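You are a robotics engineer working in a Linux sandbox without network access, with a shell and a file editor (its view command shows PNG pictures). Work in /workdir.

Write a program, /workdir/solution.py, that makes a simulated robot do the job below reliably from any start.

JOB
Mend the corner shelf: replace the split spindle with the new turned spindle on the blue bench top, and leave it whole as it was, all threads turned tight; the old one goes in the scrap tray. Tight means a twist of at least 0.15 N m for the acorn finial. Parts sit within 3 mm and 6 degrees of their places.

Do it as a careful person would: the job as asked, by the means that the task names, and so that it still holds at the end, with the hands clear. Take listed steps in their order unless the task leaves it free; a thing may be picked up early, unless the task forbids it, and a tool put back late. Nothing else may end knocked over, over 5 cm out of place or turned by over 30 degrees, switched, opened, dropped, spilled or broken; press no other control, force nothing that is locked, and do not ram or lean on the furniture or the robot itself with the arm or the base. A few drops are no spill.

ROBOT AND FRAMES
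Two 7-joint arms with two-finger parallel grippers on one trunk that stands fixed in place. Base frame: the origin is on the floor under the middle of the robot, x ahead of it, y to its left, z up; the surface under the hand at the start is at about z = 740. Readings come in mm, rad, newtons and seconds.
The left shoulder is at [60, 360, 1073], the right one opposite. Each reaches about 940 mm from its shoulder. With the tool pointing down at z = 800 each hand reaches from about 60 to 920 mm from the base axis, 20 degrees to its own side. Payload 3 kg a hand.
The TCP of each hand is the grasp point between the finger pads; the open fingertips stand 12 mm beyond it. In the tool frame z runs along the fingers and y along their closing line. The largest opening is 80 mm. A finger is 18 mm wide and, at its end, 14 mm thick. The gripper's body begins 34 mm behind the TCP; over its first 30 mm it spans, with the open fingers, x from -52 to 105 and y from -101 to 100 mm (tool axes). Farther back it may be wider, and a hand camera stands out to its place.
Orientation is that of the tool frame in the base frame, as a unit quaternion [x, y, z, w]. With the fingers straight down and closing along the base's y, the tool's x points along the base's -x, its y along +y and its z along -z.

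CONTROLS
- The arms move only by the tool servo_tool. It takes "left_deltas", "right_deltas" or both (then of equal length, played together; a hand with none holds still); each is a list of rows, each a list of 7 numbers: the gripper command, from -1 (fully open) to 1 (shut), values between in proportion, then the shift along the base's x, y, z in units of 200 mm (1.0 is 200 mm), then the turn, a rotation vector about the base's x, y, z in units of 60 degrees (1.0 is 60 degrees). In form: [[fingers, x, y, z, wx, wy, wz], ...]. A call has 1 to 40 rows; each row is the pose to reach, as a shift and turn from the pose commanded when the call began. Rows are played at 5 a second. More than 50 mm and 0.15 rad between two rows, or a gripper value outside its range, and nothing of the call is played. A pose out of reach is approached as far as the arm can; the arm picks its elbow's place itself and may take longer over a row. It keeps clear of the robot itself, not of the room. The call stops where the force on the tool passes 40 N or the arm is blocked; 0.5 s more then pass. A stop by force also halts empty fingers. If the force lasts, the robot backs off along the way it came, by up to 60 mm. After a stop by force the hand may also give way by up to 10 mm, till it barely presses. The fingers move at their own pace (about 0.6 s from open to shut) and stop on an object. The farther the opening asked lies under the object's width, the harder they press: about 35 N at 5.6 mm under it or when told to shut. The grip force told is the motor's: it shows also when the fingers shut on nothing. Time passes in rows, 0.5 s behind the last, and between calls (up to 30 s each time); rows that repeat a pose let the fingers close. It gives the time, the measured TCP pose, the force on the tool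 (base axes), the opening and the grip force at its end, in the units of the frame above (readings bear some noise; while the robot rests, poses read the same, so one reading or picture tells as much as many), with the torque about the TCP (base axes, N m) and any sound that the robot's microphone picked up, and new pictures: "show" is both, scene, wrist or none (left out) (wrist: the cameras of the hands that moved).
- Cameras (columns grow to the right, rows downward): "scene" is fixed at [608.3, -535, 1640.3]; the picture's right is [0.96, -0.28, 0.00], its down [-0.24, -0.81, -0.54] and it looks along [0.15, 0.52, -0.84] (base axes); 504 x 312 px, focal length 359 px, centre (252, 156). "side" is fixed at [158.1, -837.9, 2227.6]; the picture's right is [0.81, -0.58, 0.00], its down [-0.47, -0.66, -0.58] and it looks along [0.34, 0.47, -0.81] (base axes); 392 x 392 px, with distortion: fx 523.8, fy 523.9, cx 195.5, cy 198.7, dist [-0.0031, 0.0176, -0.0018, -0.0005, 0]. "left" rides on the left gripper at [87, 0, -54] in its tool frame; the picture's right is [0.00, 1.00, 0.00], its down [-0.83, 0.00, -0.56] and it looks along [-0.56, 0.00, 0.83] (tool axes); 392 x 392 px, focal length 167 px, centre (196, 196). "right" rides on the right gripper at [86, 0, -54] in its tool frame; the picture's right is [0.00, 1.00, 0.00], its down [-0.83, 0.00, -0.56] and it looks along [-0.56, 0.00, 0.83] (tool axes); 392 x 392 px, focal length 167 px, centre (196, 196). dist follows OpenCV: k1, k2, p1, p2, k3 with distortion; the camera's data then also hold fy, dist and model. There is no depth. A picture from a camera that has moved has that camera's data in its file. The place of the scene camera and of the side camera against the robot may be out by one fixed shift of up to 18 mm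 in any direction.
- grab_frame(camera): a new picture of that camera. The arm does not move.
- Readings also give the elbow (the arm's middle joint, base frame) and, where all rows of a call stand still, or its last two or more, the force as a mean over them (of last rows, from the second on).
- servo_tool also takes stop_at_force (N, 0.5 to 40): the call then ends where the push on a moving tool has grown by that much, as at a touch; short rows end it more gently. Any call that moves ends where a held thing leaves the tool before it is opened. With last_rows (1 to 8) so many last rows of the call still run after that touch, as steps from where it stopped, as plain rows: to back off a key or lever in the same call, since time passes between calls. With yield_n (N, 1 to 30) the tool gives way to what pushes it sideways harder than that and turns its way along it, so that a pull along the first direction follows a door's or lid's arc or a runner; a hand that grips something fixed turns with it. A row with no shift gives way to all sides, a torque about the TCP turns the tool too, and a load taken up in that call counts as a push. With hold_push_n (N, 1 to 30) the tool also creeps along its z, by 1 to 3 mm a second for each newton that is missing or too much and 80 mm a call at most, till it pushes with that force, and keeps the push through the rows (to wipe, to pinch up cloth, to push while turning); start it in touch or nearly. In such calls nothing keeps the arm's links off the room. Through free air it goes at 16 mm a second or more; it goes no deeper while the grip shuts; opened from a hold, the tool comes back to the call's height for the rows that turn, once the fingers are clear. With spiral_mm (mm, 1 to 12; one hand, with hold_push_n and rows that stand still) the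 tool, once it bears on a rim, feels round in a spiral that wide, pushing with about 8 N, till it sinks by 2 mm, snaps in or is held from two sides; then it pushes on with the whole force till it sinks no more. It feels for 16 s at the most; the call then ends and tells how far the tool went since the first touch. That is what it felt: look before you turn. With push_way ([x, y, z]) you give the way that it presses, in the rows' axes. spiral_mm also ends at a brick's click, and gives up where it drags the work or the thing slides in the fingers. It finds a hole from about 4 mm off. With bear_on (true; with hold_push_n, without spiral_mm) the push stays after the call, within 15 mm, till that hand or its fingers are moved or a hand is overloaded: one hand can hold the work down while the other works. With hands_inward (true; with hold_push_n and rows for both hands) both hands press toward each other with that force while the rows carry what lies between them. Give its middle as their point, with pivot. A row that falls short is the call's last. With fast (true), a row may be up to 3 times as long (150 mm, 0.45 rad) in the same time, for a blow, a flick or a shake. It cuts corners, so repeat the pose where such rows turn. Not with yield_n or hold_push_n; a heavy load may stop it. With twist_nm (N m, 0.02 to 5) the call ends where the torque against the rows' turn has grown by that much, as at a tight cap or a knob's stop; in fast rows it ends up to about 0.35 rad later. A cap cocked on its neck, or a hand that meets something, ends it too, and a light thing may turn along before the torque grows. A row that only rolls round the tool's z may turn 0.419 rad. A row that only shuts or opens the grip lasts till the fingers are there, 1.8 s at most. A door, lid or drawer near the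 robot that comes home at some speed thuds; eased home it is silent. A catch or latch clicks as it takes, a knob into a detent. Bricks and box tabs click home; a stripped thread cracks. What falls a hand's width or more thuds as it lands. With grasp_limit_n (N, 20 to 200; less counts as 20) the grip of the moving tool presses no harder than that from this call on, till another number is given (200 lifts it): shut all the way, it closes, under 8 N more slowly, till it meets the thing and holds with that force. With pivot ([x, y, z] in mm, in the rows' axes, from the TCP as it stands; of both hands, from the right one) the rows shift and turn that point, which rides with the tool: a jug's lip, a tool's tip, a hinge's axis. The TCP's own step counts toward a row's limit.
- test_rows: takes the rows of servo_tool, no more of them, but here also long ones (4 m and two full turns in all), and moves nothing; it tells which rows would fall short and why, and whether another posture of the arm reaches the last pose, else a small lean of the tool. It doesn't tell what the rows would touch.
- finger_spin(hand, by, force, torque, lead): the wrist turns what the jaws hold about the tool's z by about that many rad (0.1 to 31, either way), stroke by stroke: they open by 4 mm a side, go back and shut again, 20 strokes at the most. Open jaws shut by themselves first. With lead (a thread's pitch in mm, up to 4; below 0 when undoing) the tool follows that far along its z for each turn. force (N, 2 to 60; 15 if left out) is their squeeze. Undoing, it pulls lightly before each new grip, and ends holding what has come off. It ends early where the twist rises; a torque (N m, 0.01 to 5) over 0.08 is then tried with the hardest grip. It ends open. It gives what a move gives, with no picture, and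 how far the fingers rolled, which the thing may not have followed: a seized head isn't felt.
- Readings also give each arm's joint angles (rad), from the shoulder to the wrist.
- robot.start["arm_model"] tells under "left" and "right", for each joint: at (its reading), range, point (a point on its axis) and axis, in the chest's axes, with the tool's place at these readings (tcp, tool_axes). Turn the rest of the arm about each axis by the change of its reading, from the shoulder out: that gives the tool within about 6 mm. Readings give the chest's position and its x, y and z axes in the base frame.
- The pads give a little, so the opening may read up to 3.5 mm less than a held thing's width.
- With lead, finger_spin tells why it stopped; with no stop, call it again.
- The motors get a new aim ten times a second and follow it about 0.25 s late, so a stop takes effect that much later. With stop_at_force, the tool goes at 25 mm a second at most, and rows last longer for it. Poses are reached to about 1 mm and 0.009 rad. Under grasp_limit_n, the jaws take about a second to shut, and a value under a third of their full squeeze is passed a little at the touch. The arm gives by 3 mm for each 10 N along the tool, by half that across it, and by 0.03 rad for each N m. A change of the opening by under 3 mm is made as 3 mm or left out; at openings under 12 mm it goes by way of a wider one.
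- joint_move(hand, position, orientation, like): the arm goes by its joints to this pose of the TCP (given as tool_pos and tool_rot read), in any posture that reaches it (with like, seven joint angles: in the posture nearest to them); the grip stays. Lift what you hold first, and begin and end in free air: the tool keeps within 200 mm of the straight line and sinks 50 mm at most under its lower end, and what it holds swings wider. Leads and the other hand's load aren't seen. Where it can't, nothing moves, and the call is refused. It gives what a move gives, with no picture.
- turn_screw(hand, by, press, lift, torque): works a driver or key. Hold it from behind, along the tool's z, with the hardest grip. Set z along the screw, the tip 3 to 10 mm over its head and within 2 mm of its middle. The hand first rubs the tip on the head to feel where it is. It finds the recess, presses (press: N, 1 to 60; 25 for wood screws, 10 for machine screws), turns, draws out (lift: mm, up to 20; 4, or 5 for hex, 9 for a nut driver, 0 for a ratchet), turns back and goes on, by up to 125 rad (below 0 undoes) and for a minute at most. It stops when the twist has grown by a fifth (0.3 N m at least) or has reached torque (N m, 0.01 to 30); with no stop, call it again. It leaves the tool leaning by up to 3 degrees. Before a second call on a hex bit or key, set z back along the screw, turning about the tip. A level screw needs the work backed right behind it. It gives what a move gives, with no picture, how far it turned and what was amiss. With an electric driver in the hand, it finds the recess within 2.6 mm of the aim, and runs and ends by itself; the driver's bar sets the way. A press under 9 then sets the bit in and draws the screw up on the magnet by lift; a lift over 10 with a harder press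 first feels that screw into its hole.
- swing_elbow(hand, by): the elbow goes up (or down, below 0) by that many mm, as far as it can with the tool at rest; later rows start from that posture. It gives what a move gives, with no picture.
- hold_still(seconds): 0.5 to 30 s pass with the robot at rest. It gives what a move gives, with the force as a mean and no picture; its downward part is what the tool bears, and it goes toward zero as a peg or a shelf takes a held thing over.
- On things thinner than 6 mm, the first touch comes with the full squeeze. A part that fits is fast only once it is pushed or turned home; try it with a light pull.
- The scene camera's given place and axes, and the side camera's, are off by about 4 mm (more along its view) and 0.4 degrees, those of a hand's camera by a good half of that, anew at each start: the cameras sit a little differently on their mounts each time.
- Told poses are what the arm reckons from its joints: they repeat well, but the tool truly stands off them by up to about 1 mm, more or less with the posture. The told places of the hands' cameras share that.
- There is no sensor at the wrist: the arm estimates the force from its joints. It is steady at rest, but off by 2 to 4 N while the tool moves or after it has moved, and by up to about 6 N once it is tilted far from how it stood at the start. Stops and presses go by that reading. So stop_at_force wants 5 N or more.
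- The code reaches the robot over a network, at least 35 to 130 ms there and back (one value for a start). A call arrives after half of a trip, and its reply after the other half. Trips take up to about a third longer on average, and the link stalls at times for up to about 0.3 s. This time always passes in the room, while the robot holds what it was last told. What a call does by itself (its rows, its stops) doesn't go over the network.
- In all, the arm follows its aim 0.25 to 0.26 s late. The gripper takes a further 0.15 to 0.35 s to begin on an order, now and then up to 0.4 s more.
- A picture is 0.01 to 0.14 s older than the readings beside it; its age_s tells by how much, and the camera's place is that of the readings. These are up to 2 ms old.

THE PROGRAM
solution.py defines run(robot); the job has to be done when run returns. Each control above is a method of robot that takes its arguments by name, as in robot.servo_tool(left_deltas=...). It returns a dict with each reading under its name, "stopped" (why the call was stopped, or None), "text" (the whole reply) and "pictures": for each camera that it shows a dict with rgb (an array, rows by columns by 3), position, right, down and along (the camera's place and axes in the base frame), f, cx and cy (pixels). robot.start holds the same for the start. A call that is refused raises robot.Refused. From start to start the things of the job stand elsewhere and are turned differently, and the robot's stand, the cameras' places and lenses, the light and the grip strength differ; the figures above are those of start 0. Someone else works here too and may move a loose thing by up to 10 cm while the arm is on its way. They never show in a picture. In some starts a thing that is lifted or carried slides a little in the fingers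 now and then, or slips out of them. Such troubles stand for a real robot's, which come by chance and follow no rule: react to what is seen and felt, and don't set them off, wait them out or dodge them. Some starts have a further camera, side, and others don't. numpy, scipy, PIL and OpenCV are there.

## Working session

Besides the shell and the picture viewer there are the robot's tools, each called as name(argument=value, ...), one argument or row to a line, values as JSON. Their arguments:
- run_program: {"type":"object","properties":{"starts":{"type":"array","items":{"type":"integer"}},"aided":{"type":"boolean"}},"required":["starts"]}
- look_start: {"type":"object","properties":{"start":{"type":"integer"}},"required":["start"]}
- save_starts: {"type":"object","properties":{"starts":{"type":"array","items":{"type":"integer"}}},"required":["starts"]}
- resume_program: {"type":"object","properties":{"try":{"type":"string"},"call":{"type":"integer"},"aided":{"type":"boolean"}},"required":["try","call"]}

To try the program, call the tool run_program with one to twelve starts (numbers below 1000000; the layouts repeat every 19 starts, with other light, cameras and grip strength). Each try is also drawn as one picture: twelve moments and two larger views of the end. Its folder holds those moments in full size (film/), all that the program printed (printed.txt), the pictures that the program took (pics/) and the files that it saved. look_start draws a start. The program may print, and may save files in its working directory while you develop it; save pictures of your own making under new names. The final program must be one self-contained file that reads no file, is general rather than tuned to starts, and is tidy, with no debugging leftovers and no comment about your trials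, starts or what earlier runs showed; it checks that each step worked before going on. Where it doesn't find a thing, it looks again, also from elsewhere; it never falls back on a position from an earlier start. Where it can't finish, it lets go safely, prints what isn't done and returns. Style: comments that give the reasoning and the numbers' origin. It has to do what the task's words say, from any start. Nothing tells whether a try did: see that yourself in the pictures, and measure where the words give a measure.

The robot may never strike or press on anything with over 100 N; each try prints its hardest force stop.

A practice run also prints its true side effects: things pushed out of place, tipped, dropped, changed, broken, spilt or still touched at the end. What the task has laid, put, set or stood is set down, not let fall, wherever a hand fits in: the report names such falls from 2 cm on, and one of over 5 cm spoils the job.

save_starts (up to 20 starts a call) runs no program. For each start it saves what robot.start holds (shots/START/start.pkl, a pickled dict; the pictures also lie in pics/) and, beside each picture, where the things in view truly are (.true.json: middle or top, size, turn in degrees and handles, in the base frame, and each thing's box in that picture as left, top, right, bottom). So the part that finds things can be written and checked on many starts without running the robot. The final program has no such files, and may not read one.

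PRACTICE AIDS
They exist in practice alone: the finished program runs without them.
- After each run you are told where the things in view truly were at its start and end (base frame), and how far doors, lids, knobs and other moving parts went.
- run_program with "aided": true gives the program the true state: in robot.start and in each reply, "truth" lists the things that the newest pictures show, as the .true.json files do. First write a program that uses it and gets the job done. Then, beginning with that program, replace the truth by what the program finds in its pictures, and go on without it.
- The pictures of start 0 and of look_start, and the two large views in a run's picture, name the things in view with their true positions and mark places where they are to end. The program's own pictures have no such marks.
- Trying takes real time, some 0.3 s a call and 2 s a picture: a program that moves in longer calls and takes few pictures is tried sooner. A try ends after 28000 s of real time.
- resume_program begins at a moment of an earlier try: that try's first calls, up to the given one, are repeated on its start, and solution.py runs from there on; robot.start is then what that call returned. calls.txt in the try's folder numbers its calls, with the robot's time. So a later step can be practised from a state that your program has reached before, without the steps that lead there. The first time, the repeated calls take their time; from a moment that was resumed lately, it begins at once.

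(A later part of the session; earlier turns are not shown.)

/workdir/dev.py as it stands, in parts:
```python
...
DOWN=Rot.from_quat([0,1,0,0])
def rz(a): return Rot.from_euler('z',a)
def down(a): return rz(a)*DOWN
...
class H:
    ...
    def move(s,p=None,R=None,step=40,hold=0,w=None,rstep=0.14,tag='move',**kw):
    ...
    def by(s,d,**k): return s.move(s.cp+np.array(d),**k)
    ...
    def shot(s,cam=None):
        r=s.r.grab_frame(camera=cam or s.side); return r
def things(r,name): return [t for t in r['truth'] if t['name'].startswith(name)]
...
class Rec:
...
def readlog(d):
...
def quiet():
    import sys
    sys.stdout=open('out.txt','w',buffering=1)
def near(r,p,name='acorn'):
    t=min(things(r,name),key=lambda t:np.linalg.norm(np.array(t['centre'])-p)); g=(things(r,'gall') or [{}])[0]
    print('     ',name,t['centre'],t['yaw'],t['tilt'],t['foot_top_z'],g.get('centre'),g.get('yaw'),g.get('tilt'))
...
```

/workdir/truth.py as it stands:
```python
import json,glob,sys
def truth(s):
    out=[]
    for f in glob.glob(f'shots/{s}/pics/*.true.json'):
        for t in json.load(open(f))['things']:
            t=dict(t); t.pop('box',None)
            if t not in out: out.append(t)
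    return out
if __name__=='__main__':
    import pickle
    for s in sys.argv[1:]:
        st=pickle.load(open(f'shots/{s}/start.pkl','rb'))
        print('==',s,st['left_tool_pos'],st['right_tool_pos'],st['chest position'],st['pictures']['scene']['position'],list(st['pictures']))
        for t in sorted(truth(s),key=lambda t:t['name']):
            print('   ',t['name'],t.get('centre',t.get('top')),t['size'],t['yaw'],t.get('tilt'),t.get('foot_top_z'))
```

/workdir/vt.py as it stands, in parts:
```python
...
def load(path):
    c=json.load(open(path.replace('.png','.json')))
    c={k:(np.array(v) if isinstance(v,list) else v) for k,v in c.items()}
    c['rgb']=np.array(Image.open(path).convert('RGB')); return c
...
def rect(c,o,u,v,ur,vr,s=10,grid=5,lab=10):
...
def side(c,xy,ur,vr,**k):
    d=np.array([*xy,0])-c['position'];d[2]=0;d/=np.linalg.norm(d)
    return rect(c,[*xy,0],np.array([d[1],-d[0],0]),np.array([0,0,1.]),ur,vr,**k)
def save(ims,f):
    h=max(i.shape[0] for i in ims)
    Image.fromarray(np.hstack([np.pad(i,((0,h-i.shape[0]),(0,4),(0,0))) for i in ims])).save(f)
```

run_program(
  starts=[19,20,21,22,25,26,27,29,33,34,36,37],
  aided=true,
)

```text
start 19: the program ran to its end; ended at 50 s after 33 calls; force stops 0; side effects: none; picture: runs/009_start19/film.png
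truly, at the start (base frame, mm): galleried corner shelf middle [727.0, -126.0, 793.0], turned 96.0 degrees; turned spindle middle [834.0, -166.0, 790.0], turned 96.0 degrees; turned spindle middle [715.0, -360.0, 789.0], turned -90.0 degrees; turned spindle middle [823.0, -68.0, 790.0], turned 96.0 degrees; turned spindle middle [790.0, -221.0, 790.0], turned 96.0 degrees; turned spindle middle [741.0, -226.0, 790.0], turned 96.0 degrees; turned spindle middle [692.0, -231.0, 790.0], turned 96.0 degrees; lower gallery rail middle [828.0, -115.0, 829.0], turned 96.0 degrees; upper gallery rail middle [739.0, -226.0, 829.0], turned -174.0 degrees; acorn finial middle [839.0, -215.0, 857.0], turned 96.0 degrees; acorn finial middle [818.0, -19.0, 857.0], turned 96.0 degrees; acorn finial middle [643.0, -236.0, 857.0], turned 96.0 degrees; split spindle middle [828.0, -117.0, 790.0], turned 96.0 degrees; scrap tray top [715.0, 230.0, 744.0], turned -90.0 degrees; scrap tray middle [715.0, 230.0, 757.0], turned -90.0 degrees
truly, at the end (base frame, mm): galleried corner shelf middle [727.0, -126.0, 793.0], turned 96.0 degrees; turned spindle middle [834.0, -166.0, 790.0], turned 96.0 degrees; turned spindle middle [715.0, -360.0, 789.0], turned -90.0 degrees; turned spindle middle [823.0, -68.0, 790.0], turned 96.0 degrees; turned spindle middle [790.0, -221.0, 790.0], turned 96.0 degrees; turned spindle middle [741.0, -226.0, 790.0], turned 96.0 degrees; turned spindle middle [692.0, -231.0, 790.0], turned 96.0 degrees; lower gallery rail middle [828.0, -115.0, 829.0], turned 96.0 degrees; upper gallery rail middle [739.0, -226.0, 829.0], turned -174.0 degrees; acorn finial middle [839.0, -215.0, 857.0], turned 96.0 degrees; acorn finial middle [818.0, -19.0, 857.0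], turned 96.0 degrees; acorn finial middle [643.0, -236.0, 857.0], turned 96.0 degrees; split spindle middle [828.0, -117.0, 790.0], turned 96.0 degrees; scrap tray top [715.0, 230.0, 744.0], turned -90.0 degrees; shelf leaflet middle [1052.0, -239.0, 873.0], turned -96.0 degrees

start 20: the program ran to its end; ended at 51 s after 33 calls; force stops 0; side effects: none; picture: runs/009_start20/film.png
truly, at the start (base frame, mm): galleried corner shelf middle [561.0, -96.0, 793.0], turned 111.0 degrees; turned spindle middle [674.0, -108.0, 790.0], turned 111.0 degrees; turned spindle middle [615.0, -360.0, 789.0], turned -90.0 degrees; turned spindle middle [638.0, -16.0, 790.0], turned 111.0 degrees; turned spindle middle [646.0, -172.0, 790.0], turned 111.0 degrees; turned spindle middle [600.0, -190.0, 790.0], turned 111.0 degrees; turned spindle middle [554.0, -207.0, 790.0], turned 111.0 degrees; lower gallery rail middle [656.0, -60.0, 829.0], turned 111.0 degrees; upper gallery rail middle [598.0, -190.0, 829.0], turned -159.0 degrees; acorn finial middle [692.0, -154.0, 857.0], turned 111.0 degrees; acorn finial middle [620.0, 30.0, 857.0], turned 111.0 degrees; acorn finial middle [508.0, -225.0, 857.0], turned 111.0 degrees; split spindle middle [656.0, -62.0, 790.0], turned 111.0 degrees; scrap tray top [615.0, 230.0, 744.0], turned -90.0 degrees; scrap tray middle [615.0, 230.0, 757.0], turned -90.0 degrees; shelf leaflet middle [925.0, -209.0, 873.0], turned -102.0 degrees
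truly, at the end (base frame, mm): galleried corner shelf middle [561.0, -96.0, 793.0], turned 111.0 degrees; turned spindle middle [674.0, -108.0, 790.0], turned 111.0 degrees; turned spindle middle [615.0, -360.0, 789.0], turned -90.0 degrees; turned spindle middle [638.0, -16.0, 790.0], turned 111.0 degrees; turned spindle middle [646.0, -172.0, 790.0], turned 111.0 degrees; turned spindle middle [600.0, -190.0, 790.0], turned 111.0 degrees; turned spindle middle [554.0, -207.0, 790.0], turned 111.0 degrees; lower gallery rail middle [656.0, -60.0, 829.0], turned 111.0 degrees; upper gallery rail middle [598.0, -190.0, 829.0], turned -159.0 degrees; acorn finial middle [692.0, -154.0, 857.0], turned 111.0 degrees; acorn finial middle [620.0, 30.0, 857.0], turned 111.0 degrees; acorn finial middle [508.0, -225.0, 857.0], turned 111.0 degrees; split spindle middle [656.0, -62.0, 790.0], turned 111.0 degrees; scrap tray top [615.0, 230.0, 744.0], turned -90.0 degrees; shelf leaflet middle [925.0, -209.0, 873.0], turned -102.0 degrees

start 21: the program ran to its end; ended at 51 s after 33 calls; force stops 0; side effects: none; picture: runs/009_start21/film.png
truly, at the start (base frame, mm): galleried corner shelf middle [675.0, -81.0, 793.0], turned -176.0 degrees; turned spindle middle [720.0, 23.0, 790.0], turned -176.0 degrees; turned spindle middle [615.0, -260.0, 789.0], turned -90.0 degrees; turned spindle middle [622.0, 17.0, 790.0], turned -176.0 degrees; turned spindle middle [773.0, -22.0, 790.0], turned -176.0 degrees; turned spindle middle [776.0, -72.0, 790.0], turned -176.0 degrees; turned spindle middle [779.0, -121.0, 790.0], turned -176.0 degrees; lower gallery rail middle [669.0, 20.0, 829.0], turned -176.0 degrees; upper gallery rail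 middle [776.0, -74.0, 829.0], turned -86.0 degrees; acorn finial middle [769.0, 27.0, 857.0], turned -176.0 degrees; acorn finial middle [573.0, 14.0, 857.0], turned -176.0 degrees; acorn finial middle [782.0, -170.0, 857.0], turned -176.0 degrees; split spindle middle [671.0, 20.0, 790.0], turned -176.0 degrees; scrap tray top [620.0, 154.0, 744.0], turned -20.0 degrees; scrap tray middle [620.0, 154.0, 757.0], turned -20.0 degrees
truly, at the end (base frame, mm): galleried corner shelf middle [675.0, -81.0, 793.0], turned -176.0 degrees; turned spindle middle [720.0, 23.0, 790.0], turned -176.0 degrees; turned spindle middle [615.0, -260.0, 789.0], turned -90.0 degrees; turned spindle middle [622.0, 17.0, 790.0], turned -176.0 degrees; turned spindle middle [773.0, -22.0, 790.0], turned -176.0 degrees; turned spindle middle [776.0, -72.0, 790.0], turned -176.0 degrees; turned spindle middle [779.0, -121.0, 790.0], turned -176.0 degrees; lower gallery rail middle [669.0, 20.0, 829.0], turned -176.0 degrees; upper gallery rail middle [776.0, -74.0, 829.0], turned -86.0 degrees; acorn finial middle [769.0, 27.0, 857.0], turned -176.0 degrees; acorn finial middle [573.0, 14.0, 857.0], turned -176.0 degrees; acorn finial middle [782.0, -170.0, 857.0], turned -176.0 degrees; split spindle middle [671.0, 20.0, 790.0], turned -176.0 degrees; scrap tray top [620.0, 154.0, 744.0], turned -20.0 degrees; shelf leaflet middle [977.0, -34.0, 873.0], turned -89.0 degrees

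start 22: the program ran to its end; ended at 49 s after 33 calls; force stops 0; side effects: none; picture: runs/009_start22/film.png
truly, at the start (base frame, mm): galleried corner shelf middle [466.0, 11.0, 793.0], turned 163.0 degrees; turned spindle middle [546.0, 92.0, 790.0], turned 163.0 degrees; turned spindle middle [615.0, -260.0, 789.0], turned -90.0 degrees; turned spindle middle [452.0, 122.0, 790.0], turned 163.0 degrees; turned spindle middle [578.0, 31.0, 790.0], turned 163.0 degrees; turned spindle middle [564.0, -16.0, 790.0], turned 163.0 degrees; turned spindle middle [549.0, -63.0, 790.0], turned 163.0 degrees; lower gallery rail middle [497.0, 108.0, 829.0], turned 163.0 degrees; upper gallery rail middle [563.0, -18.0, 829.0], turned -107.0 degrees; acorn finial middle [593.0, 78.0, 857.0], turned 163.0 degrees; acorn finial middle [405.0, 136.0, 857.0], turned 163.0 degrees; acorn finial middle [535.0, -110.0, 857.0], turned 163.0 degrees; split spindle middle [499.0, 107.0, 790.0], turned 163.0 degrees; scrap tray top [615.0, 330.0, 744.0], turned -90.0 degrees; scrap tray middle [615.0, 330.0, 757.0], turned -90.0 degrees
truly, at the end (base frame, mm): galleried corner shelf middle [466.0, 11.0, 793.0], turned 163.0 degrees; turned spindle middle [546.0, 92.0, 790.0], turned 163.0 degrees; turned spindle middle [615.0, -260.0, 789.0], turned -90.0 degrees; turned spindle middle [452.0, 122.0, 790.0], turned 163.0 degrees; turned spindle middle [578.0, 31.0, 790.0], turned 163.0 degrees; turned spindle middle [564.0, -16.0, 790.0], turned 163.0 degrees; turned spindle middle [549.0, -63.0, 790.0], turned 163.0 degrees; lower gallery rail middle [497.0, 108.0, 829.0], turned 163.0 degrees; upper gallery rail middle [563.0, -18.0, 829.0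], turned -107.0 degrees; acorn finial middle [593.0, 78.0, 857.0], turned 163.0 degrees; acorn finial middle [405.0, 136.0, 857.0], turned 163.0 degrees; acorn finial middle [535.0, -110.0, 857.0], turned 163.0 degrees; split spindle middle [499.0, 107.0, 790.0], turned 163.0 degrees; scrap tray top [615.0, 330.0, 744.0], turned -90.0 degrees; shelf leaflet middle [896.0, 5.0, 873.0], turned -80.0 degrees

start 25: the program ran to its end; ended at 49 s after 33 calls; force stops 0; side effects: none; picture: runs/009_start25/film.png
truly, at the start (base frame, mm): galleried corner shelf middle [631.0, -159.0, 793.0], turned -176.0 degrees; turned spindle middle [676.0, -54.0, 790.0], turned -176.0 degrees; turned spindle middle [615.0, -310.0, 789.0], turned -90.0 degrees; turned spindle middle [578.0, -61.0, 790.0], turned -176.0 degrees; turned spindle middle [729.0, -100.0, 790.0], turned -176.0 degrees; turned spindle middle [732.0, -149.0, 790.0], turned -176.0 degrees; turned spindle middle [736.0, -198.0, 790.0], turned -176.0 degrees; lower gallery rail middle [625.0, -58.0, 829.0], turned -176.0 degrees; upper gallery rail middle [732.0, -151.0, 829.0], turned -86.0 degrees; acorn finial middle [725.0, -51.0, 857.0], turned -176.0 degrees; acorn finial middle [529.0, -64.0, 857.0], turned -176.0 degrees; acorn finial middle [739.0, -247.0, 857.0], turned -176.0 degrees; split spindle middle [627.0, -58.0, 790.0], turned -176.0 degrees; scrap tray top [630.0, 94.0, 744.0], turned -151.0 degrees; scrap tray middle [630.0, 94.0, 757.0], turned -151.0 degrees
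truly, at the end (base frame, mm): galleried corner shelf middle [631.0, -159.0, 793.0], turned -176.0 degrees; turned spindle middle [676.0, -54.0, 790.0], turned -176.0 degrees; turned spindle middle [615.0, -310.0, 789.0], turned -90.0 degrees; turned spindle middle [578.0, -61.0, 790.0], turned -176.0 degrees; turned spindle middle [729.0, -100.0, 790.0], turned -176.0 degrees; turned spindle middle [732.0, -149.0, 790.0], turned -176.0 degrees; turned spindle middle [736.0, -198.0, 790.0], turned -176.0 degrees; lower gallery rail middle [625.0, -58.0, 829.0], turned -176.0 degrees; upper gallery rail middle [732.0, -151.0, 829.0], turned -86.0 degrees; acorn finial middle [725.0, -51.0, 857.0], turned -176.0 degrees; acorn finial middle [529.0, -64.0, 857.0], turned -176.0 degrees; acorn finial middle [739.0, -247.0, 857.0], turned -176.0 degrees; split spindle middle [627.0, -58.0, 790.0], turned -176.0 degrees; scrap tray top [630.0, 94.0, 744.0], turned -151.0 degrees; shelf leaflet middle [932.0, -116.0, 873.0], turned -80.0 degrees

start 26: the program ran to its end; ended at 48 s after 33 calls; force stops 0; side effects: none; picture: runs/009_start26/film.png
truly, at the start (base frame, mm): galleried corner shelf middle [471.0, 4.0, 793.0], turned 104.0 degrees; turned spindle middle [582.0, -21.0, 790.0], turned 104.0 degrees; turned spindle middle [615.0, -260.0, 789.0], turned -90.0 degrees; turned spindle middle [558.0, 74.0, 790.0], turned 104.0 degrees; turned spindle middle [546.0, -81.0, 790.0], turned 104.0 degrees; turned spindle middle [499.0, -93.0, 790.0], turned 104.0 degrees; turned spindle middle [451.0, -106.0, 790.0], turned 104.0 degrees; lower gallery rail middle [569.0, 28.0, 829.0], turned 104.0 degrees; upper gallery rail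 middle [497.0, -94.0, 829.0], turned -166.0 degrees; acorn finial middle [594.0, -69.0, 857.0], turned 104.0 degrees; acorn finial middle [546.0, 122.0, 857.0], turned 104.0 degrees; acorn finial middle [403.0, -118.0, 857.0], turned 104.0 degrees; split spindle middle [570.0, 26.0, 790.0], turned 104.0 degrees; scrap tray top [761.0, 138.0, 744.0], turned -93.0 degrees; scrap tray middle [761.0, 138.0, 757.0], turned -93.0 degrees
truly, at the end (base frame, mm): galleried corner shelf middle [471.0, 4.0, 793.0], turned 104.0 degrees; turned spindle middle [582.0, -21.0, 790.0], turned 104.0 degrees; turned spindle middle [615.0, -260.0, 789.0], turned -90.0 degrees; turned spindle middle [558.0, 74.0, 790.0], turned 104.0 degrees; turned spindle middle [546.0, -81.0, 790.0], turned 104.0 degrees; turned spindle middle [499.0, -93.0, 790.0], turned 104.0 degrees; turned spindle middle [451.0, -106.0, 790.0], turned 104.0 degrees; lower gallery rail middle [569.0, 28.0, 829.0], turned 104.0 degrees; upper gallery rail middle [497.0, -94.0, 829.0], turned -166.0 degrees; acorn finial middle [594.0, -69.0, 857.0], turned 104.0 degrees; acorn finial middle [546.0, 122.0, 857.0], turned 104.0 degrees; acorn finial middle [403.0, -118.0, 857.0], turned 104.0 degrees; split spindle middle [570.0, 26.0, 790.0], turned 104.0 degrees; scrap tray top [761.0, 138.0, 744.0], turned -93.0 degrees

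start 27: the program ran to its end; ended at 48 s after 33 calls; force stops 0; side effects: none; picture: runs/009_start27/film.png
truly, at the start (base frame, mm): galleried corner shelf middle [499.0, -57.0, 793.0], turned 142.0 degrees; turned spindle middle [602.0, -10.0, 790.0], turned 142.0 degrees; turned spindle middle [615.0, -310.0, 789.0], turned -90.0 degrees; turned spindle middle [525.0, 51.0, 790.0], turned 142.0 degrees; turned spindle middle [610.0, -79.0, 790.0], turned 142.0 degrees; turned spindle middle [580.0, -118.0, 790.0], turned 142.0 degrees; turned spindle middle [549.0, -156.0, 790.0], turned 142.0 degrees; lower gallery rail middle [562.0, 22.0, 829.0], turned 142.0 degrees; upper gallery rail middle [579.0, -119.0, 829.0], turned -128.0 degrees; acorn finial middle [641.0, -40.0, 857.0], turned 142.0 degrees; acorn finial middle [486.0, 82.0, 857.0], turned 142.0 degrees; acorn finial middle [519.0, -195.0, 857.0], turned 142.0 degrees; split spindle middle [563.0, 21.0, 790.0], turned 142.0 degrees; scrap tray top [615.0, 280.0, 744.0], turned -90.0 degrees; scrap tray middle [615.0, 280.0, 757.0], turned -90.0 degrees
truly, at the end (base frame, mm): galleried corner shelf middle [499.0, -57.0, 793.0], turned 142.0 degrees; turned spindle middle [602.0, -10.0, 790.0], turned 142.0 degrees; turned spindle middle [616.0, -310.0, 789.0], turned -90.0 degrees; turned spindle middle [525.0, 51.0, 790.0], turned 142.0 degrees; turned spindle middle [610.0, -79.0, 790.0], turned 142.0 degrees; turned spindle middle [580.0, -118.0, 790.0], turned 142.0 degrees; turned spindle middle [549.0, -156.0, 790.0], turned 142.0 degrees; lower gallery rail middle [562.0, 22.0, 829.0], turned 142.0 degrees; upper gallery rail middle [579.0, -119.0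, 829.0], turned -128.0 degrees; acorn finial middle [641.0, -40.0, 857.0], turned 142.0 degrees; acorn finial middle [486.0, 82.0, 857.0], turned 142.0 degrees; acorn finial middle [519.0, -195.0, 857.0], turned 142.0 degrees; split spindle middle [563.0, 21.0, 790.0], turned 142.0 degrees; scrap tray top [615.0, 280.0, 744.0], turned -90.0 degrees; shelf leaflet middle [925.0, -129.0, 873.0], turned -94.0 degrees

start 29: the program ran to its end; ended at 50 s after 33 calls; force stops 0; side effects: none; picture: runs/009_start29/film.png
truly, at the start (base frame, mm): galleried corner shelf middle [506.0, -24.0, 793.0], turned -147.0 degrees; turned spindle middle [494.0, 89.0, 790.0], turned -147.0 degrees; turned spindle middle [665.0, -310.0, 789.0], turned -90.0 degrees; turned spindle middle [412.0, 35.0, 790.0], turned -147.0 degrees; turned spindle middle [563.0, 74.0, 790.0], turned -147.0 degrees; turned spindle middle [590.0, 33.0, 790.0], turned -147.0 degrees; turned spindle middle [617.0, -8.0, 790.0], turned -147.0 degrees; lower gallery rail middle [451.0, 61.0, 829.0], turned -147.0 degrees; upper gallery rail middle [591.0, 31.0, 829.0], turned -57.0 degrees; acorn finial middle [536.0, 116.0, 857.0], turned -147.0 degrees; acorn finial middle [371.0, 8.0, 857.0], turned -147.0 degrees; acorn finial middle [643.0, -49.0, 857.0], turned -147.0 degrees; split spindle middle [453.0, 62.0, 790.0], turned -147.0 degrees; scrap tray top [809.0, 50.0, 744.0], turned 36.0 degrees; scrap tray middle [809.0, 50.0, 757.0], turned 36.0 degrees
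truly, at the end (base frame, mm): galleried corner shelf middle [506.0, -24.0, 793.0], turned -147.0 degrees; turned spindle middle [494.0, 89.0, 790.0], turned -147.0 degrees; turned spindle middle [666.0, -310.0, 789.0], turned -90.0 degrees; turned spindle middle [412.0, 35.0, 790.0], turned -147.0 degrees; turned spindle middle [563.0, 74.0, 790.0], turned -147.0 degrees; turned spindle middle [590.0, 33.0, 790.0], turned -147.0 degrees; turned spindle middle [617.0, -8.0, 790.0], turned -147.0 degrees; lower gallery rail middle [451.0, 61.0, 829.0], turned -147.0 degrees; upper gallery rail middle [591.0, 31.0, 829.0], turned -57.0 degrees; acorn finial middle [536.0, 116.0, 857.0], turned -147.0 degrees; acorn finial middle [371.0, 8.0, 857.0], turned -147.0 degrees; acorn finial middle [643.0, -49.0, 857.0], turned -147.0 degrees; split spindle middle [453.0, 62.0, 790.0], turned -147.0 degrees; scrap tray top [809.0, 50.0, 744.0], turned 36.0 degrees; scrap tray middle [809.0, 50.0, 757.0], turned 36.0 degrees

start 33: the program ran to its end; ended at 49 s after 33 calls; force stops 0; side effects: none; picture: runs/009_start33/film.png
truly, at the start (base frame, mm): galleried corner shelf middle [639.0, 49.0, 793.0], turned 134.0 degrees; turned spindle middle [748.0, 82.0, 790.0], turned 134.0 degrees; turned spindle middle [615.0, -260.0, 789.0], turned -90.0 degrees; turned spindle middle [679.0, 153.0, 790.0], turned 134.0 degrees; turned spindle middle [747.0, 13.0, 790.0], turned 134.0 degrees; turned spindle middle [712.0, -22.0, 790.0], turned 134.0 degrees; turned spindle middle [676.0, -56.0, 790.0], turned 134.0 degrees; lower gallery rail middle [712.0, 119.0, 829.0], turned 134.0 degrees; upper gallery rail middle [710.0, -23.0, 829.0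], turned -136.0 degrees; acorn finial middle [782.0, 47.0, 857.0], turned 134.0 degrees; acorn finial middle [645.0, 188.0, 857.0], turned 134.0 degrees; acorn finial middle [641.0, -90.0, 857.0], turned 134.0 degrees; split spindle middle [714.0, 118.0, 790.0], turned 134.0 degrees; scrap tray top [615.0, 330.0, 744.0], turned -90.0 degrees; scrap tray middle [615.0, 330.0, 757.0], turned -90.0 degrees
truly, at the end (base frame, mm): galleried corner shelf middle [639.0, 49.0, 793.0], turned 134.0 degrees; turned spindle middle [748.0, 82.0, 790.0], turned 134.0 degrees; turned spindle middle [615.0, -260.0, 789.0], turned -90.0 degrees; turned spindle middle [679.0, 153.0, 790.0], turned 134.0 degrees; turned spindle middle [747.0, 13.0, 790.0], turned 134.0 degrees; turned spindle middle [712.0, -22.0, 790.0], turned 134.0 degrees; turned spindle middle [676.0, -56.0, 790.0], turned 134.0 degrees; lower gallery rail middle [712.0, 119.0, 829.0], turned 134.0 degrees; upper gallery rail middle [710.0, -23.0, 829.0], turned -136.0 degrees; acorn finial middle [782.0, 47.0, 857.0], turned 134.0 degrees; acorn finial middle [645.0, 188.0, 857.0], turned 134.0 degrees; acorn finial middle [641.0, -90.0, 857.0], turned 134.0 degrees; split spindle middle [714.0, 118.0, 790.0], turned 134.0 degrees; scrap tray top [615.0, 330.0, 744.0], turned -90.0 degrees

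start 34: the program ran to its end; ended at 53 s after 33 calls; force stops 0; side effects: none; picture: runs/009_start34/film.png
truly, at the start (base frame, mm): galleried corner shelf middle [709.0, -65.0, 793.0], turned 69.0 degrees; turned spindle middle [784.0, -150.0, 790.0], turned 69.0 degrees; turned spindle middle [665.0, -310.0, 789.0], turned -90.0 degrees; turned spindle middle [820.0, -59.0, 790.0], turned 69.0 degrees; turned spindle middle [721.0, -178.0, 790.0], turned 69.0 degrees; turned spindle middle [675.0, -160.0, 790.0], turned 69.0 degrees; turned spindle middle [629.0, -142.0, 790.0], turned 69.0 degrees; lower gallery rail middle [803.0, -103.0, 829.0], turned 69.0 degrees; upper gallery rail middle [673.0, -159.0, 829.0], turned 159.0 degrees; acorn finial middle [766.0, -196.0, 857.0], turned 69.0 degrees; acorn finial middle [838.0, -13.0, 857.0], turned 69.0 degrees; acorn finial middle [583.0, -124.0, 857.0], turned 69.0 degrees; split spindle middle [802.0, -104.0, 790.0], turned 69.0 degrees; scrap tray top [665.0, 280.0, 744.0], turned -90.0 degrees; scrap tray middle [665.0, 280.0, 757.0], turned -90.0 degrees
truly, at the end (base frame, mm): galleried corner shelf middle [709.0, -65.0, 793.0], turned 69.0 degrees; turned spindle middle [784.0, -150.0, 790.0], turned 69.0 degrees; turned spindle middle [665.0, -310.0, 789.0], turned -90.0 degrees; turned spindle middle [820.0, -59.0, 790.0], turned 69.0 degrees; turned spindle middle [721.0, -178.0, 790.0], turned 69.0 degrees; turned spindle middle [675.0, -160.0, 790.0], turned 69.0 degrees; turned spindle middle [629.0, -142.0, 790.0], turned 69.0 degrees; lower gallery rail middle [803.0, -103.0, 829.0], turned 69.0 degrees; upper gallery rail middle [673.0, -159.0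, 829.0], turned 159.0 degrees; acorn finial middle [766.0, -196.0, 857.0], turned 69.0 degrees; acorn finial middle [838.0, -13.0, 857.0], turned 69.0 degrees; acorn finial middle [583.0, -124.0, 857.0], turned 69.0 degrees; split spindle middle [802.0, -104.0, 790.0], turned 69.0 degrees; scrap tray top [665.0, 280.0, 744.0], turned -90.0 degrees

start 36: the program ran to its end; ended at 51 s after 33 calls; force stops 0; side effects: none; picture: runs/009_start36/film.png
truly, at the start (base frame, mm): galleried corner shelf middle [443.0, -137.0, 793.0], turned 87.0 degrees; turned spindle middle [541.0, -195.0, 790.0], turned 87.0 degrees; turned spindle middle [615.0, -360.0, 789.0], turned -90.0 degrees; turned spindle middle [546.0, -96.0, 790.0], turned 87.0 degrees; turned spindle middle [489.0, -241.0, 790.0], turned 87.0 degrees; turned spindle middle [440.0, -239.0, 790.0], turned 87.0 degrees; turned spindle middle [391.0, -236.0, 790.0], turned 87.0 degrees; lower gallery rail middle [544.0, -143.0, 829.0], turned 87.0 degrees; upper gallery rail middle [438.0, -239.0, 829.0], turned 177.0 degrees; acorn finial middle [539.0, -244.0, 857.0], turned 87.0 degrees; acorn finial middle [549.0, -47.0, 857.0], turned 87.0 degrees; acorn finial middle [342.0, -234.0, 857.0], turned 87.0 degrees; split spindle middle [544.0, -145.0, 790.0], turned 87.0 degrees; scrap tray top [648.0, 118.0, 744.0], turned 83.0 degrees; scrap tray middle [648.0, 118.0, 757.0], turned 83.0 degrees; shelf leaflet middle [863.0, -171.0, 873.0], turned -93.0 degrees
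truly, at the end (base frame, mm): galleried corner shelf middle [443.0, -137.0, 793.0], turned 87.0 degrees; turned spindle middle [541.0, -195.0, 790.0], turned 87.0 degrees; turned spindle middle [615.0, -360.0, 789.0], turned -91.0 degrees; turned spindle middle [546.0, -96.0, 790.0], turned 87.0 degrees; turned spindle middle [489.0, -241.0, 790.0], turned 87.0 degrees; turned spindle middle [440.0, -239.0, 790.0], turned 87.0 degrees; turned spindle middle [391.0, -236.0, 790.0], turned 87.0 degrees; lower gallery rail middle [544.0, -143.0, 829.0], turned 87.0 degrees; upper gallery rail middle [438.0, -239.0, 829.0], turned 177.0 degrees; acorn finial middle [539.0, -244.0, 857.0], turned 87.0 degrees; acorn finial middle [549.0, -47.0, 857.0], turned 87.0 degrees; acorn finial middle [342.0, -234.0, 857.0], turned 87.0 degrees; split spindle middle [544.0, -145.0, 790.0], turned 87.0 degrees; scrap tray top [648.0, 118.0, 744.0], turned 83.0 degrees; shelf leaflet middle [863.0, -171.0, 873.0], turned -93.0 degrees

start 37: the program ran to its end; ended at 51 s after 33 calls; force stops 0; side effects: none; picture: runs/009_start37/film.png
truly, at the start (base frame, mm): galleried corner shelf middle [572.0, -107.0, 793.0], turned 107.0 degrees; turned spindle middle [684.0, -126.0, 790.0], turned 107.0 degrees; turned spindle middle [715.0, -360.0, 789.0], turned -90.0 degrees; turned spindle middle [655.0, -32.0, 790.0], turned 107.0 degrees; turned spindle middle [652.0, -188.0, 790.0], turned 107.0 degrees; turned spindle middle [605.0, -203.0, 790.0], turned 107.0 degrees; turned spindle middle [558.0, -217.0, 790.0], turned 107.0 degrees; lower gallery rail middle [669.0, -77.0, 829.0], turned 107.0 degrees; upper gallery rail middle [603.0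, -203.0, 829.0], turned -163.0 degrees; acorn finial middle [699.0, -173.0, 857.0], turned 107.0 degrees; acorn finial middle [640.0, 15.0, 857.0], turned 107.0 degrees; acorn finial middle [511.0, -232.0, 857.0], turned 107.0 degrees; split spindle middle [670.0, -79.0, 790.0], turned 107.0 degrees; scrap tray top [715.0, 230.0, 744.0], turned -90.0 degrees; scrap tray middle [715.0, 230.0, 757.0], turned -90.0 degrees
truly, at the end (base frame, mm): galleried corner shelf middle [572.0, -107.0, 793.0], turned 107.0 degrees; turned spindle middle [684.0, -126.0, 790.0], turned 107.0 degrees; turned spindle middle [716.0, -360.0, 789.0], turned -90.0 degrees; turned spindle middle [655.0, -32.0, 790.0], turned 107.0 degrees; turned spindle middle [652.0, -188.0, 790.0], turned 107.0 degrees; turned spindle middle [605.0, -203.0, 790.0], turned 107.0 degrees; turned spindle middle [558.0, -217.0, 790.0], turned 107.0 degrees; lower gallery rail middle [669.0, -77.0, 829.0], turned 107.0 degrees; upper gallery rail middle [603.0, -203.0, 829.0], turned -163.0 degrees; acorn finial middle [699.0, -173.0, 857.0], turned 107.0 degrees; acorn finial middle [640.0, 15.0, 857.0], turned 107.0 degrees; acorn finial middle [511.0, -232.0, 857.0], turned 107.0 degrees; split spindle middle [670.0, -79.0, 790.0], turned 107.0 degrees; scrap tray top [715.0, 230.0, 744.0], turned -90.0 degrees; shelf leaflet middle [1047.0, -149.0, 873.0], turned -94.0 degrees
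```

```bash
cd /workdir; cat > slips.py <<'E'
from dev import *
import glob,sys
for d in sorted(glob.glob(sys.argv[1])):
    L=readlog(d); s=''
    for n,k,v in L:
        if 'right_tool_pos' in v:
            p=np.array(v['right_tool_pos']); w=v['right_grip_width']
            if v['stopped']: s+=f" [stop z{p[2]} {v['stopped'][30:50] if 'force' not in v['stopped'] else ''}]"
        elif w<20:
            t=min(things(v,'turned'),key=lambda t:np.linalg.norm(t['centre']-p))
            s+=f" {np.round(t['centre']-p).astype(int)}t{t['tilt']}w{w}"
    print(d[5:],s)
E
python3 slips.py 'runs/009*'
```

```text
009_start19  [  0   0 -19]t0w13.9 [ -1   0 -19]t1w13.9 [  0   0 -19]t0w13.9 [  0   0 -19]t0w13.9 [ -1   0 -19]t1w13.9 [  0   0 -19]t0w13.9
009_start20  [  1   0 -18]t1w14.1 [  0  -1 -19]t1w14.1 [  0   0 -19]t0w14.1 [stop z807.8 ] [  0   0 -19]t0w14.1 [  0  -1 -19]t0w14.1 [  0  -1 -19]t0w14.1 [stop z807.9 ]
009_start21  [  0   1 -18]t0w13.8 [  0   0 -18]t1w13.8 [  0   0 -19]t0w13.8 [stop z807.7 ] [  0   1 -19]t0w13.8 [  0  -1 -19]t0w13.8 [  0   1 -19]t0w13.8
009_start22  [  1   0 -18]t1w13.8 [  1   0 -18]t1w13.8 [  1   0 -18]t0w13.8 [  0   0 -18]t0w13.8 [  1   0 -19]t0w13.8 [  1   0 -19]t0w13.8 [stop z814.2 ]
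009_start25  [  0   0 -19]t0w13.9 [ -1  -1 -19]t0w13.9 [  0   0 -19]t0w13.9 [stop z807.9 ] [  0   1 -19]t0w13.9 [  0   0 -19]t0w13.9 [  0   0 -19]t0w13.9 [stop z807.8 ]
009_start26  [  0   0 -20]t0w13.7 [  1  -1 -19]t0w13.7 [  0   1 -19]t0w13.7 [stop z808.3 ] [  0   0 -19]t0w13.7 [  0   0 -18]t0w13.7 [  0   0 -19]t0w13.7 [stop z807.8 ]
009_start27  [  0   1 -19]t0w13.9 [  1   0 -19]t0w13.9 [  0   1 -19]t0w13.9 [stop z808.0 ] [  0   1 -19]t0w13.9 [  0   0 -19]t0w13.9 [  0   0 -19]t0w13.9
009_start29  [  0   1 -18]t0w13.8 [  1   0 -19]t0w13.8 [  0   0 -19]t0w13.8 [  0   1 -19]t0w13.8 [  0   0 -18]t0w13.8 [  0   0 -19]t0w13.8
009_start33  [  0   1 -18]t0w13.7 [  0   0 -19]t0w13.7 [  0   0 -19]t0w13.7 [  0   0 -19]t0w13.7 [  1   0 -18]t0w13.7 [  0   0 -19]t0w13.7 [stop z808.1 ]
009_start34  [  0   0 -19]t0w13.8 [ -1   0 -19]t0w13.8 [  0  -1 -19]t0w13.8 [stop z807.9 ] [  0   0 -19]t0w13.8 [ -1   0 -20]t0w13.8 [  0  -1 -19]t0w13.8 [stop z808.1 ]
009_start36  [  0   0 -18]t0w13.8 [  0   0 -18]t0w13.8 [ -1   0 -19]t0w13.8 [  0   0 -18]t0w13.8 [  0   0 -19]t0w13.8 [  0   0 -19]t0w13.8 [stop z807.7 ]
009_start37  [  0   1 -19]t0w13.8 [  1   0 -19]t0w13.8 [  0   1 -19]t0w13.8 [  0   0 -19]t0w13.8 [  0   0 -18]t0w13.8 [  0   1 -19]t0w13.8
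```

```bash
cd /workdir && cat > dims.py <<'E'
from dev import *
from truth import truth
import glob
def shelf_from(T):
    g=lambda n:[t for t in T if t['name'].startswith(n) and 'centre' in t]
    sh=g('gall')[0]; a=np.radians(sh['yaw']); R=np.array([[np.cos(a),-np.sin(a)],[np.sin(a),np.cos(a)]])
    o=np.array(sh['centre'][:2])-R@[101.5,101.5]
    nom=np.array([[0,0],[197,0],[0,197],[49.25,0],[98.5,0],[147.75,0],[0,49.25],[0,98.5],[0,147.75]])
    P=[];Q=[]
    for t in g('acorn')+g('turned')+g('split'):
        l=R.T@(np.array(t['centre'][:2])-o); d=np.linalg.norm(nom-l,axis=1)
        if d.min()<5 and t['centre'][2] in(790,857): P.append(t['centre'][:2]);Q.append(nom[d.argmin()])
    P.append(sh['centre'][:2]);Q.append([101.25,101.25])
    P=np.array(P);Q=np.array(Q);p=P-P.mean(0);q=Q-Q.mean(0)
    if len(P)>3: a=np.arctan2((q[:,0]*p[:,1]-q[:,1]*p[:,0]).sum(),(p*q).sum())
    R=np.array([[np.cos(a),-np.sin(a)],[np.sin(a),np.cos(a)]])
    return P.mean(0)-R@Q.mean(0),a,R
if __name__=='__main__':
    Ts=[truth(s) for s in range(19)]+[readlog(d)[0][2]['truth'] for d in glob.glob('runs/009*')]
    acc={}
    for T in Ts:
        o,a,R=shelf_from(T)
        for t in T:
            if 'centre' in t and t['centre'][2] in (790,793,829,857):
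                l=R.T@(np.array(t['centre'][:2])-o)
                acc.setdefault((t['name'],*np.round(l/49.25).astype(int).tolist()),[]).append(l)
    for k,v in sorted(acc.items()): print(k,np.mean(v,0),np.std(v,0),len(v))
E
python3 dims.py
python3 -c "
from vt import *
d='runs/008_start1/pics/'
a=np.radians(111.2);u=np.array([np.cos(a),np.sin(a),0]);v=np.array([-u[1],u[0],0]);X=np.array([1.,0,0]);Y=np.array([0,1.,0])
o=np.array([692-0.6,-156-1.9])
save([side(load(d+'143_right.png'),o,(-20,20),(745,855)),side(load(d+'153_right.png'),o,(-20,20),(745,855)),side(load(d+'153_right.png'),[656,-67],(-20,20),(755,865)),rect(load(d+'139_right.png'),[561,-592,749],Y,-X,(-20,20),(15,125)),rect(load(d+'118_right.png'),[561,-523,758],Y,-X,(-20,20),(15,125))],'pics/m2.png')
"
```

```text
('acorn finial', 0, 0) [-0.01 -0.06] [0.26 0.27] 31
('acorn finial', 0, 4) [  0.01 196.99] [0.22 0.22] 31
('acorn finial', 4, 0) [196.98  -0.01] [0.24 0.22] 31
('galleried corner shelf', 2, 2) [101.16 101.2 ] [0.28 0.26] 31
('lower gallery rail', 2, 0) [100.52  -0.06] [0.25 0.31] 31
('split spindle', 2, 0) [98.62 -0.09] [0.2  0.28] 31
('turned spindle', 0, 1) [ 0.02 49.25] [0.31 0.32] 31
('turned spindle', 0, 2) [-0.06 98.54] [0.32 0.27] 31
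('turned spindle', 0, 3) [  0.02 147.78] [0.3  0.25] 31
('turned spindle', 1, 0) [49.26  0.14] [0.25 0.28] 31
('turned spindle', 3, 0) [147.74   0.01] [0.21 0.18] 31
('upper gallery rail', 0, 2) [  0.05 100.6 ] [0.26 0.3 ] 31
```

View /workdir/pics/m2.png

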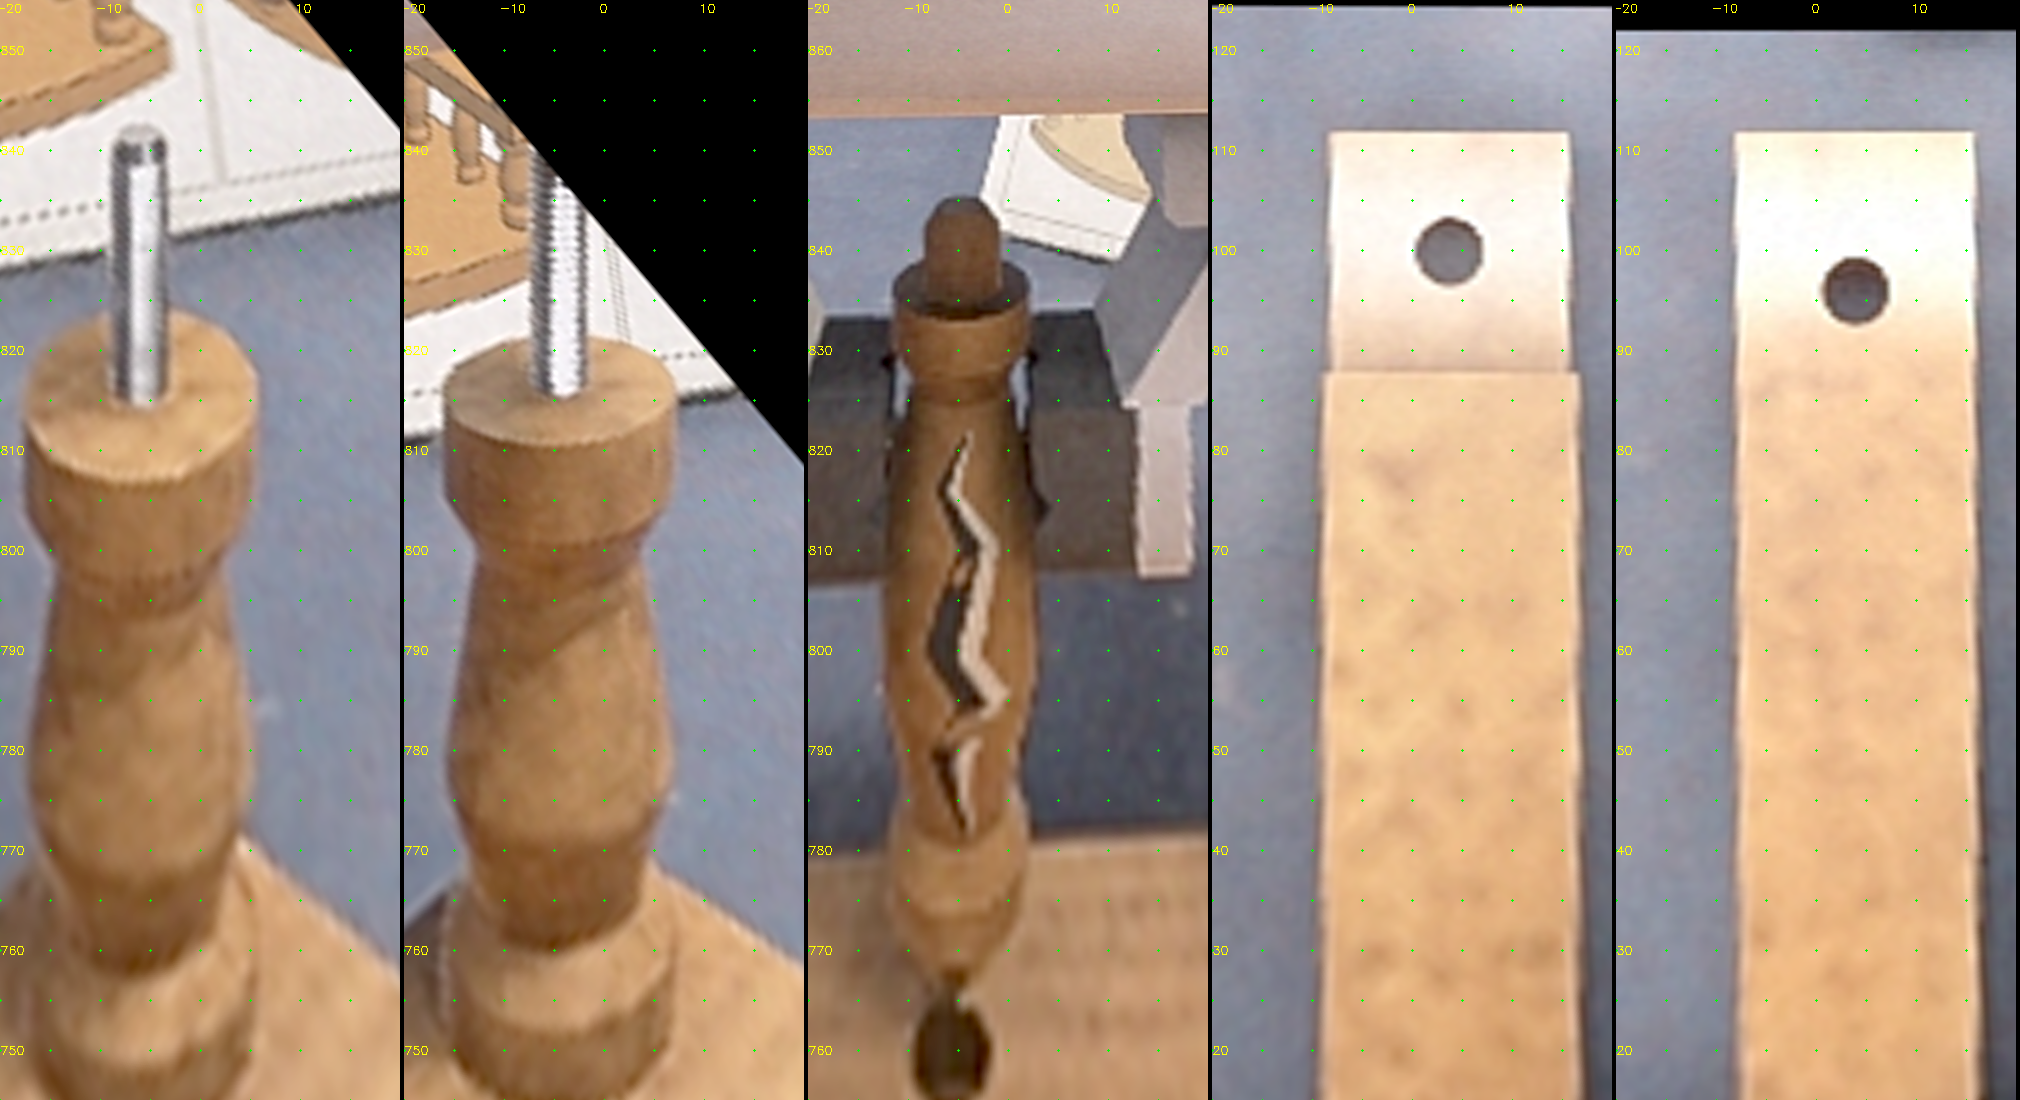

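```bash
cd /workdir && cat > solution.py <<'E'
import sys; sys.path.insert(0,'/workdir')
from dev import *
def ori(yaw,lean): return rz(yaw)*Rot.from_euler('y',-lean)*DOWN
def run(robot):
    quiet(); t0=time.time()
    robot=Rec(robot)
    l=H(robot,'left'); h=H(robot,'right')
    h.move([520,-150,1000],down(0))
    l.move([500,70,1060],ori(-np.pi/2,np.radians(56)),hold=2); l.shot()
    h.move(R=down(np.pi/2),w=30,hold=2); l.shot()
    l.move([400,450,1150],down(0))
    h.move([520,-150,1000],down(0),w=80)
    c=np.array([561,-96]); b=np.radians(111-135)
    for d,z in((-1.2,960),(0,930),(1.2,960),(2.8,960),(1.5,900)):
        u=np.array([np.cos(b+d),np.sin(b+d)])
        h.move([*(c+u*15),z],down(b+d),hold=2); r=h.shot()
    h.move([490,-225,920],down(0))
    h.move([490,-225,862],ori(0,np.radians(30)),hold=2); h.shot()
    h.move([490,-225,920],down(0))
    h.move([615,-370,900],down(0),hold=2); h.shot()
    h.move([615,-370,880],down(np.pi/2),hold=2); h.shot()
    h.move([615,-370,900],down(0))
    h.move([595,-360,800],ori(0,np.radians(32)),hold=2,stop_at_force=8); h.shot()
    h.move([595,-360,920],down(0))
    # torque curve
    f=np.array([508,-225,858.])
    h.move(f+[0,0,50],down(1),w=40); h.move(f,hold=2); h.shot()
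    h.move(w=0); h.shot()
    for i in range(8): h.move(R=rz(0.06)*h.cR,hold=1,tag='undo')
    h.move(R=rz(0.8)*h.cR,hold=1); near(h.shot(),f)
    h.move(R=rz(-0.5)*h.cR,hold=1)
    for i in range(12):
        h.move(R=rz(-0.08)*h.cR,hold=1,tag='tight')
        if i>=5:
            h.move(w=36,hold=1,tag='  open'); near(h.shot(),f); h.move(w=0,tag='  shut')
    h.move(w=50); h.by([0,0,50])
    # slide
    h.move([656,-61,900],down(np.radians(111))); h.move([656,-61,846],hold=1,stop_at_force=8); h.shot()
    h.move([656,-61,832],step=2,stop_at_force=5)
    print(time.time()-t0)
E
```

```text
(no output)
```

run_program(
  starts=[1],
  aided=true,
)

```text
start 1: the program ran to its end; ended at 114 s after 84 calls; force stops 0; side effects: none; picture: runs/010_start1/film.png
truly, at the start (base frame, mm): galleried corner shelf middle [561.0, -96.0, 793.0], turned 111.0 degrees; turned spindle middle [674.0, -108.0, 790.0], turned 111.0 degrees; turned spindle middle [615.0, -360.0, 789.0], turned -90.0 degrees; turned spindle middle [638.0, -16.0, 790.0], turned 111.0 degrees; turned spindle middle [646.0, -172.0, 790.0], turned 111.0 degrees; turned spindle middle [600.0, -190.0, 790.0], turned 111.0 degrees; turned spindle middle [554.0, -207.0, 790.0], turned 111.0 degrees; lower gallery rail middle [656.0, -60.0, 829.0], turned 111.0 degrees; upper gallery rail middle [598.0, -190.0, 829.0], turned -159.0 degrees; acorn finial middle [692.0, -154.0, 857.0], turned 111.0 degrees; acorn finial middle [620.0, 30.0, 857.0], turned 111.0 degrees; acorn finial middle [508.0, -225.0, 857.0], turned 111.0 degrees; split spindle middle [656.0, -62.0, 790.0], turned 111.0 degrees; scrap tray top [615.0, 230.0, 744.0], turned -90.0 degrees; scrap tray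 middle [615.0, 230.0, 757.0], turned -90.0 degrees
truly, at the end (base frame, mm): galleried corner shelf middle [561.0, -97.0, 793.0], turned 111.0 degrees; turned spindle middle [674.0, -108.0, 790.0], turned 111.0 degrees; turned spindle middle [615.0, -360.0, 789.0], turned -90.0 degrees; turned spindle middle [638.0, -16.0, 790.0], turned 111.0 degrees; turned spindle middle [646.0, -172.0, 790.0], turned 111.0 degrees; turned spindle middle [599.0, -190.0, 790.0], turned 111.0 degrees; turned spindle middle [554.0, -208.0, 790.0], turned 111.0 degrees; lower gallery rail middle [655.0, -60.0, 829.0], turned 111.0 degrees; upper gallery rail middle [598.0, -191.0, 829.0], turned -159.0 degrees; acorn finial middle [692.0, -154.0, 857.0], turned 111.0 degrees; acorn finial middle [620.0, 29.0, 857.0], turned 111.0 degrees; acorn finial middle [508.0, -226.0, 857.0], turned 101.0 degrees; split spindle middle [656.0, -62.0, 790.0], turned 111.0 degrees; scrap tray top [615.0, 230.0, 744.0], turned -90.0 degrees; shelf leaflet middle [925.0, -209.0, 873.0], turned -102.0 degrees; scrap tray middle [615.0, 230.0, 757.0], turned -90.0 degrees
```

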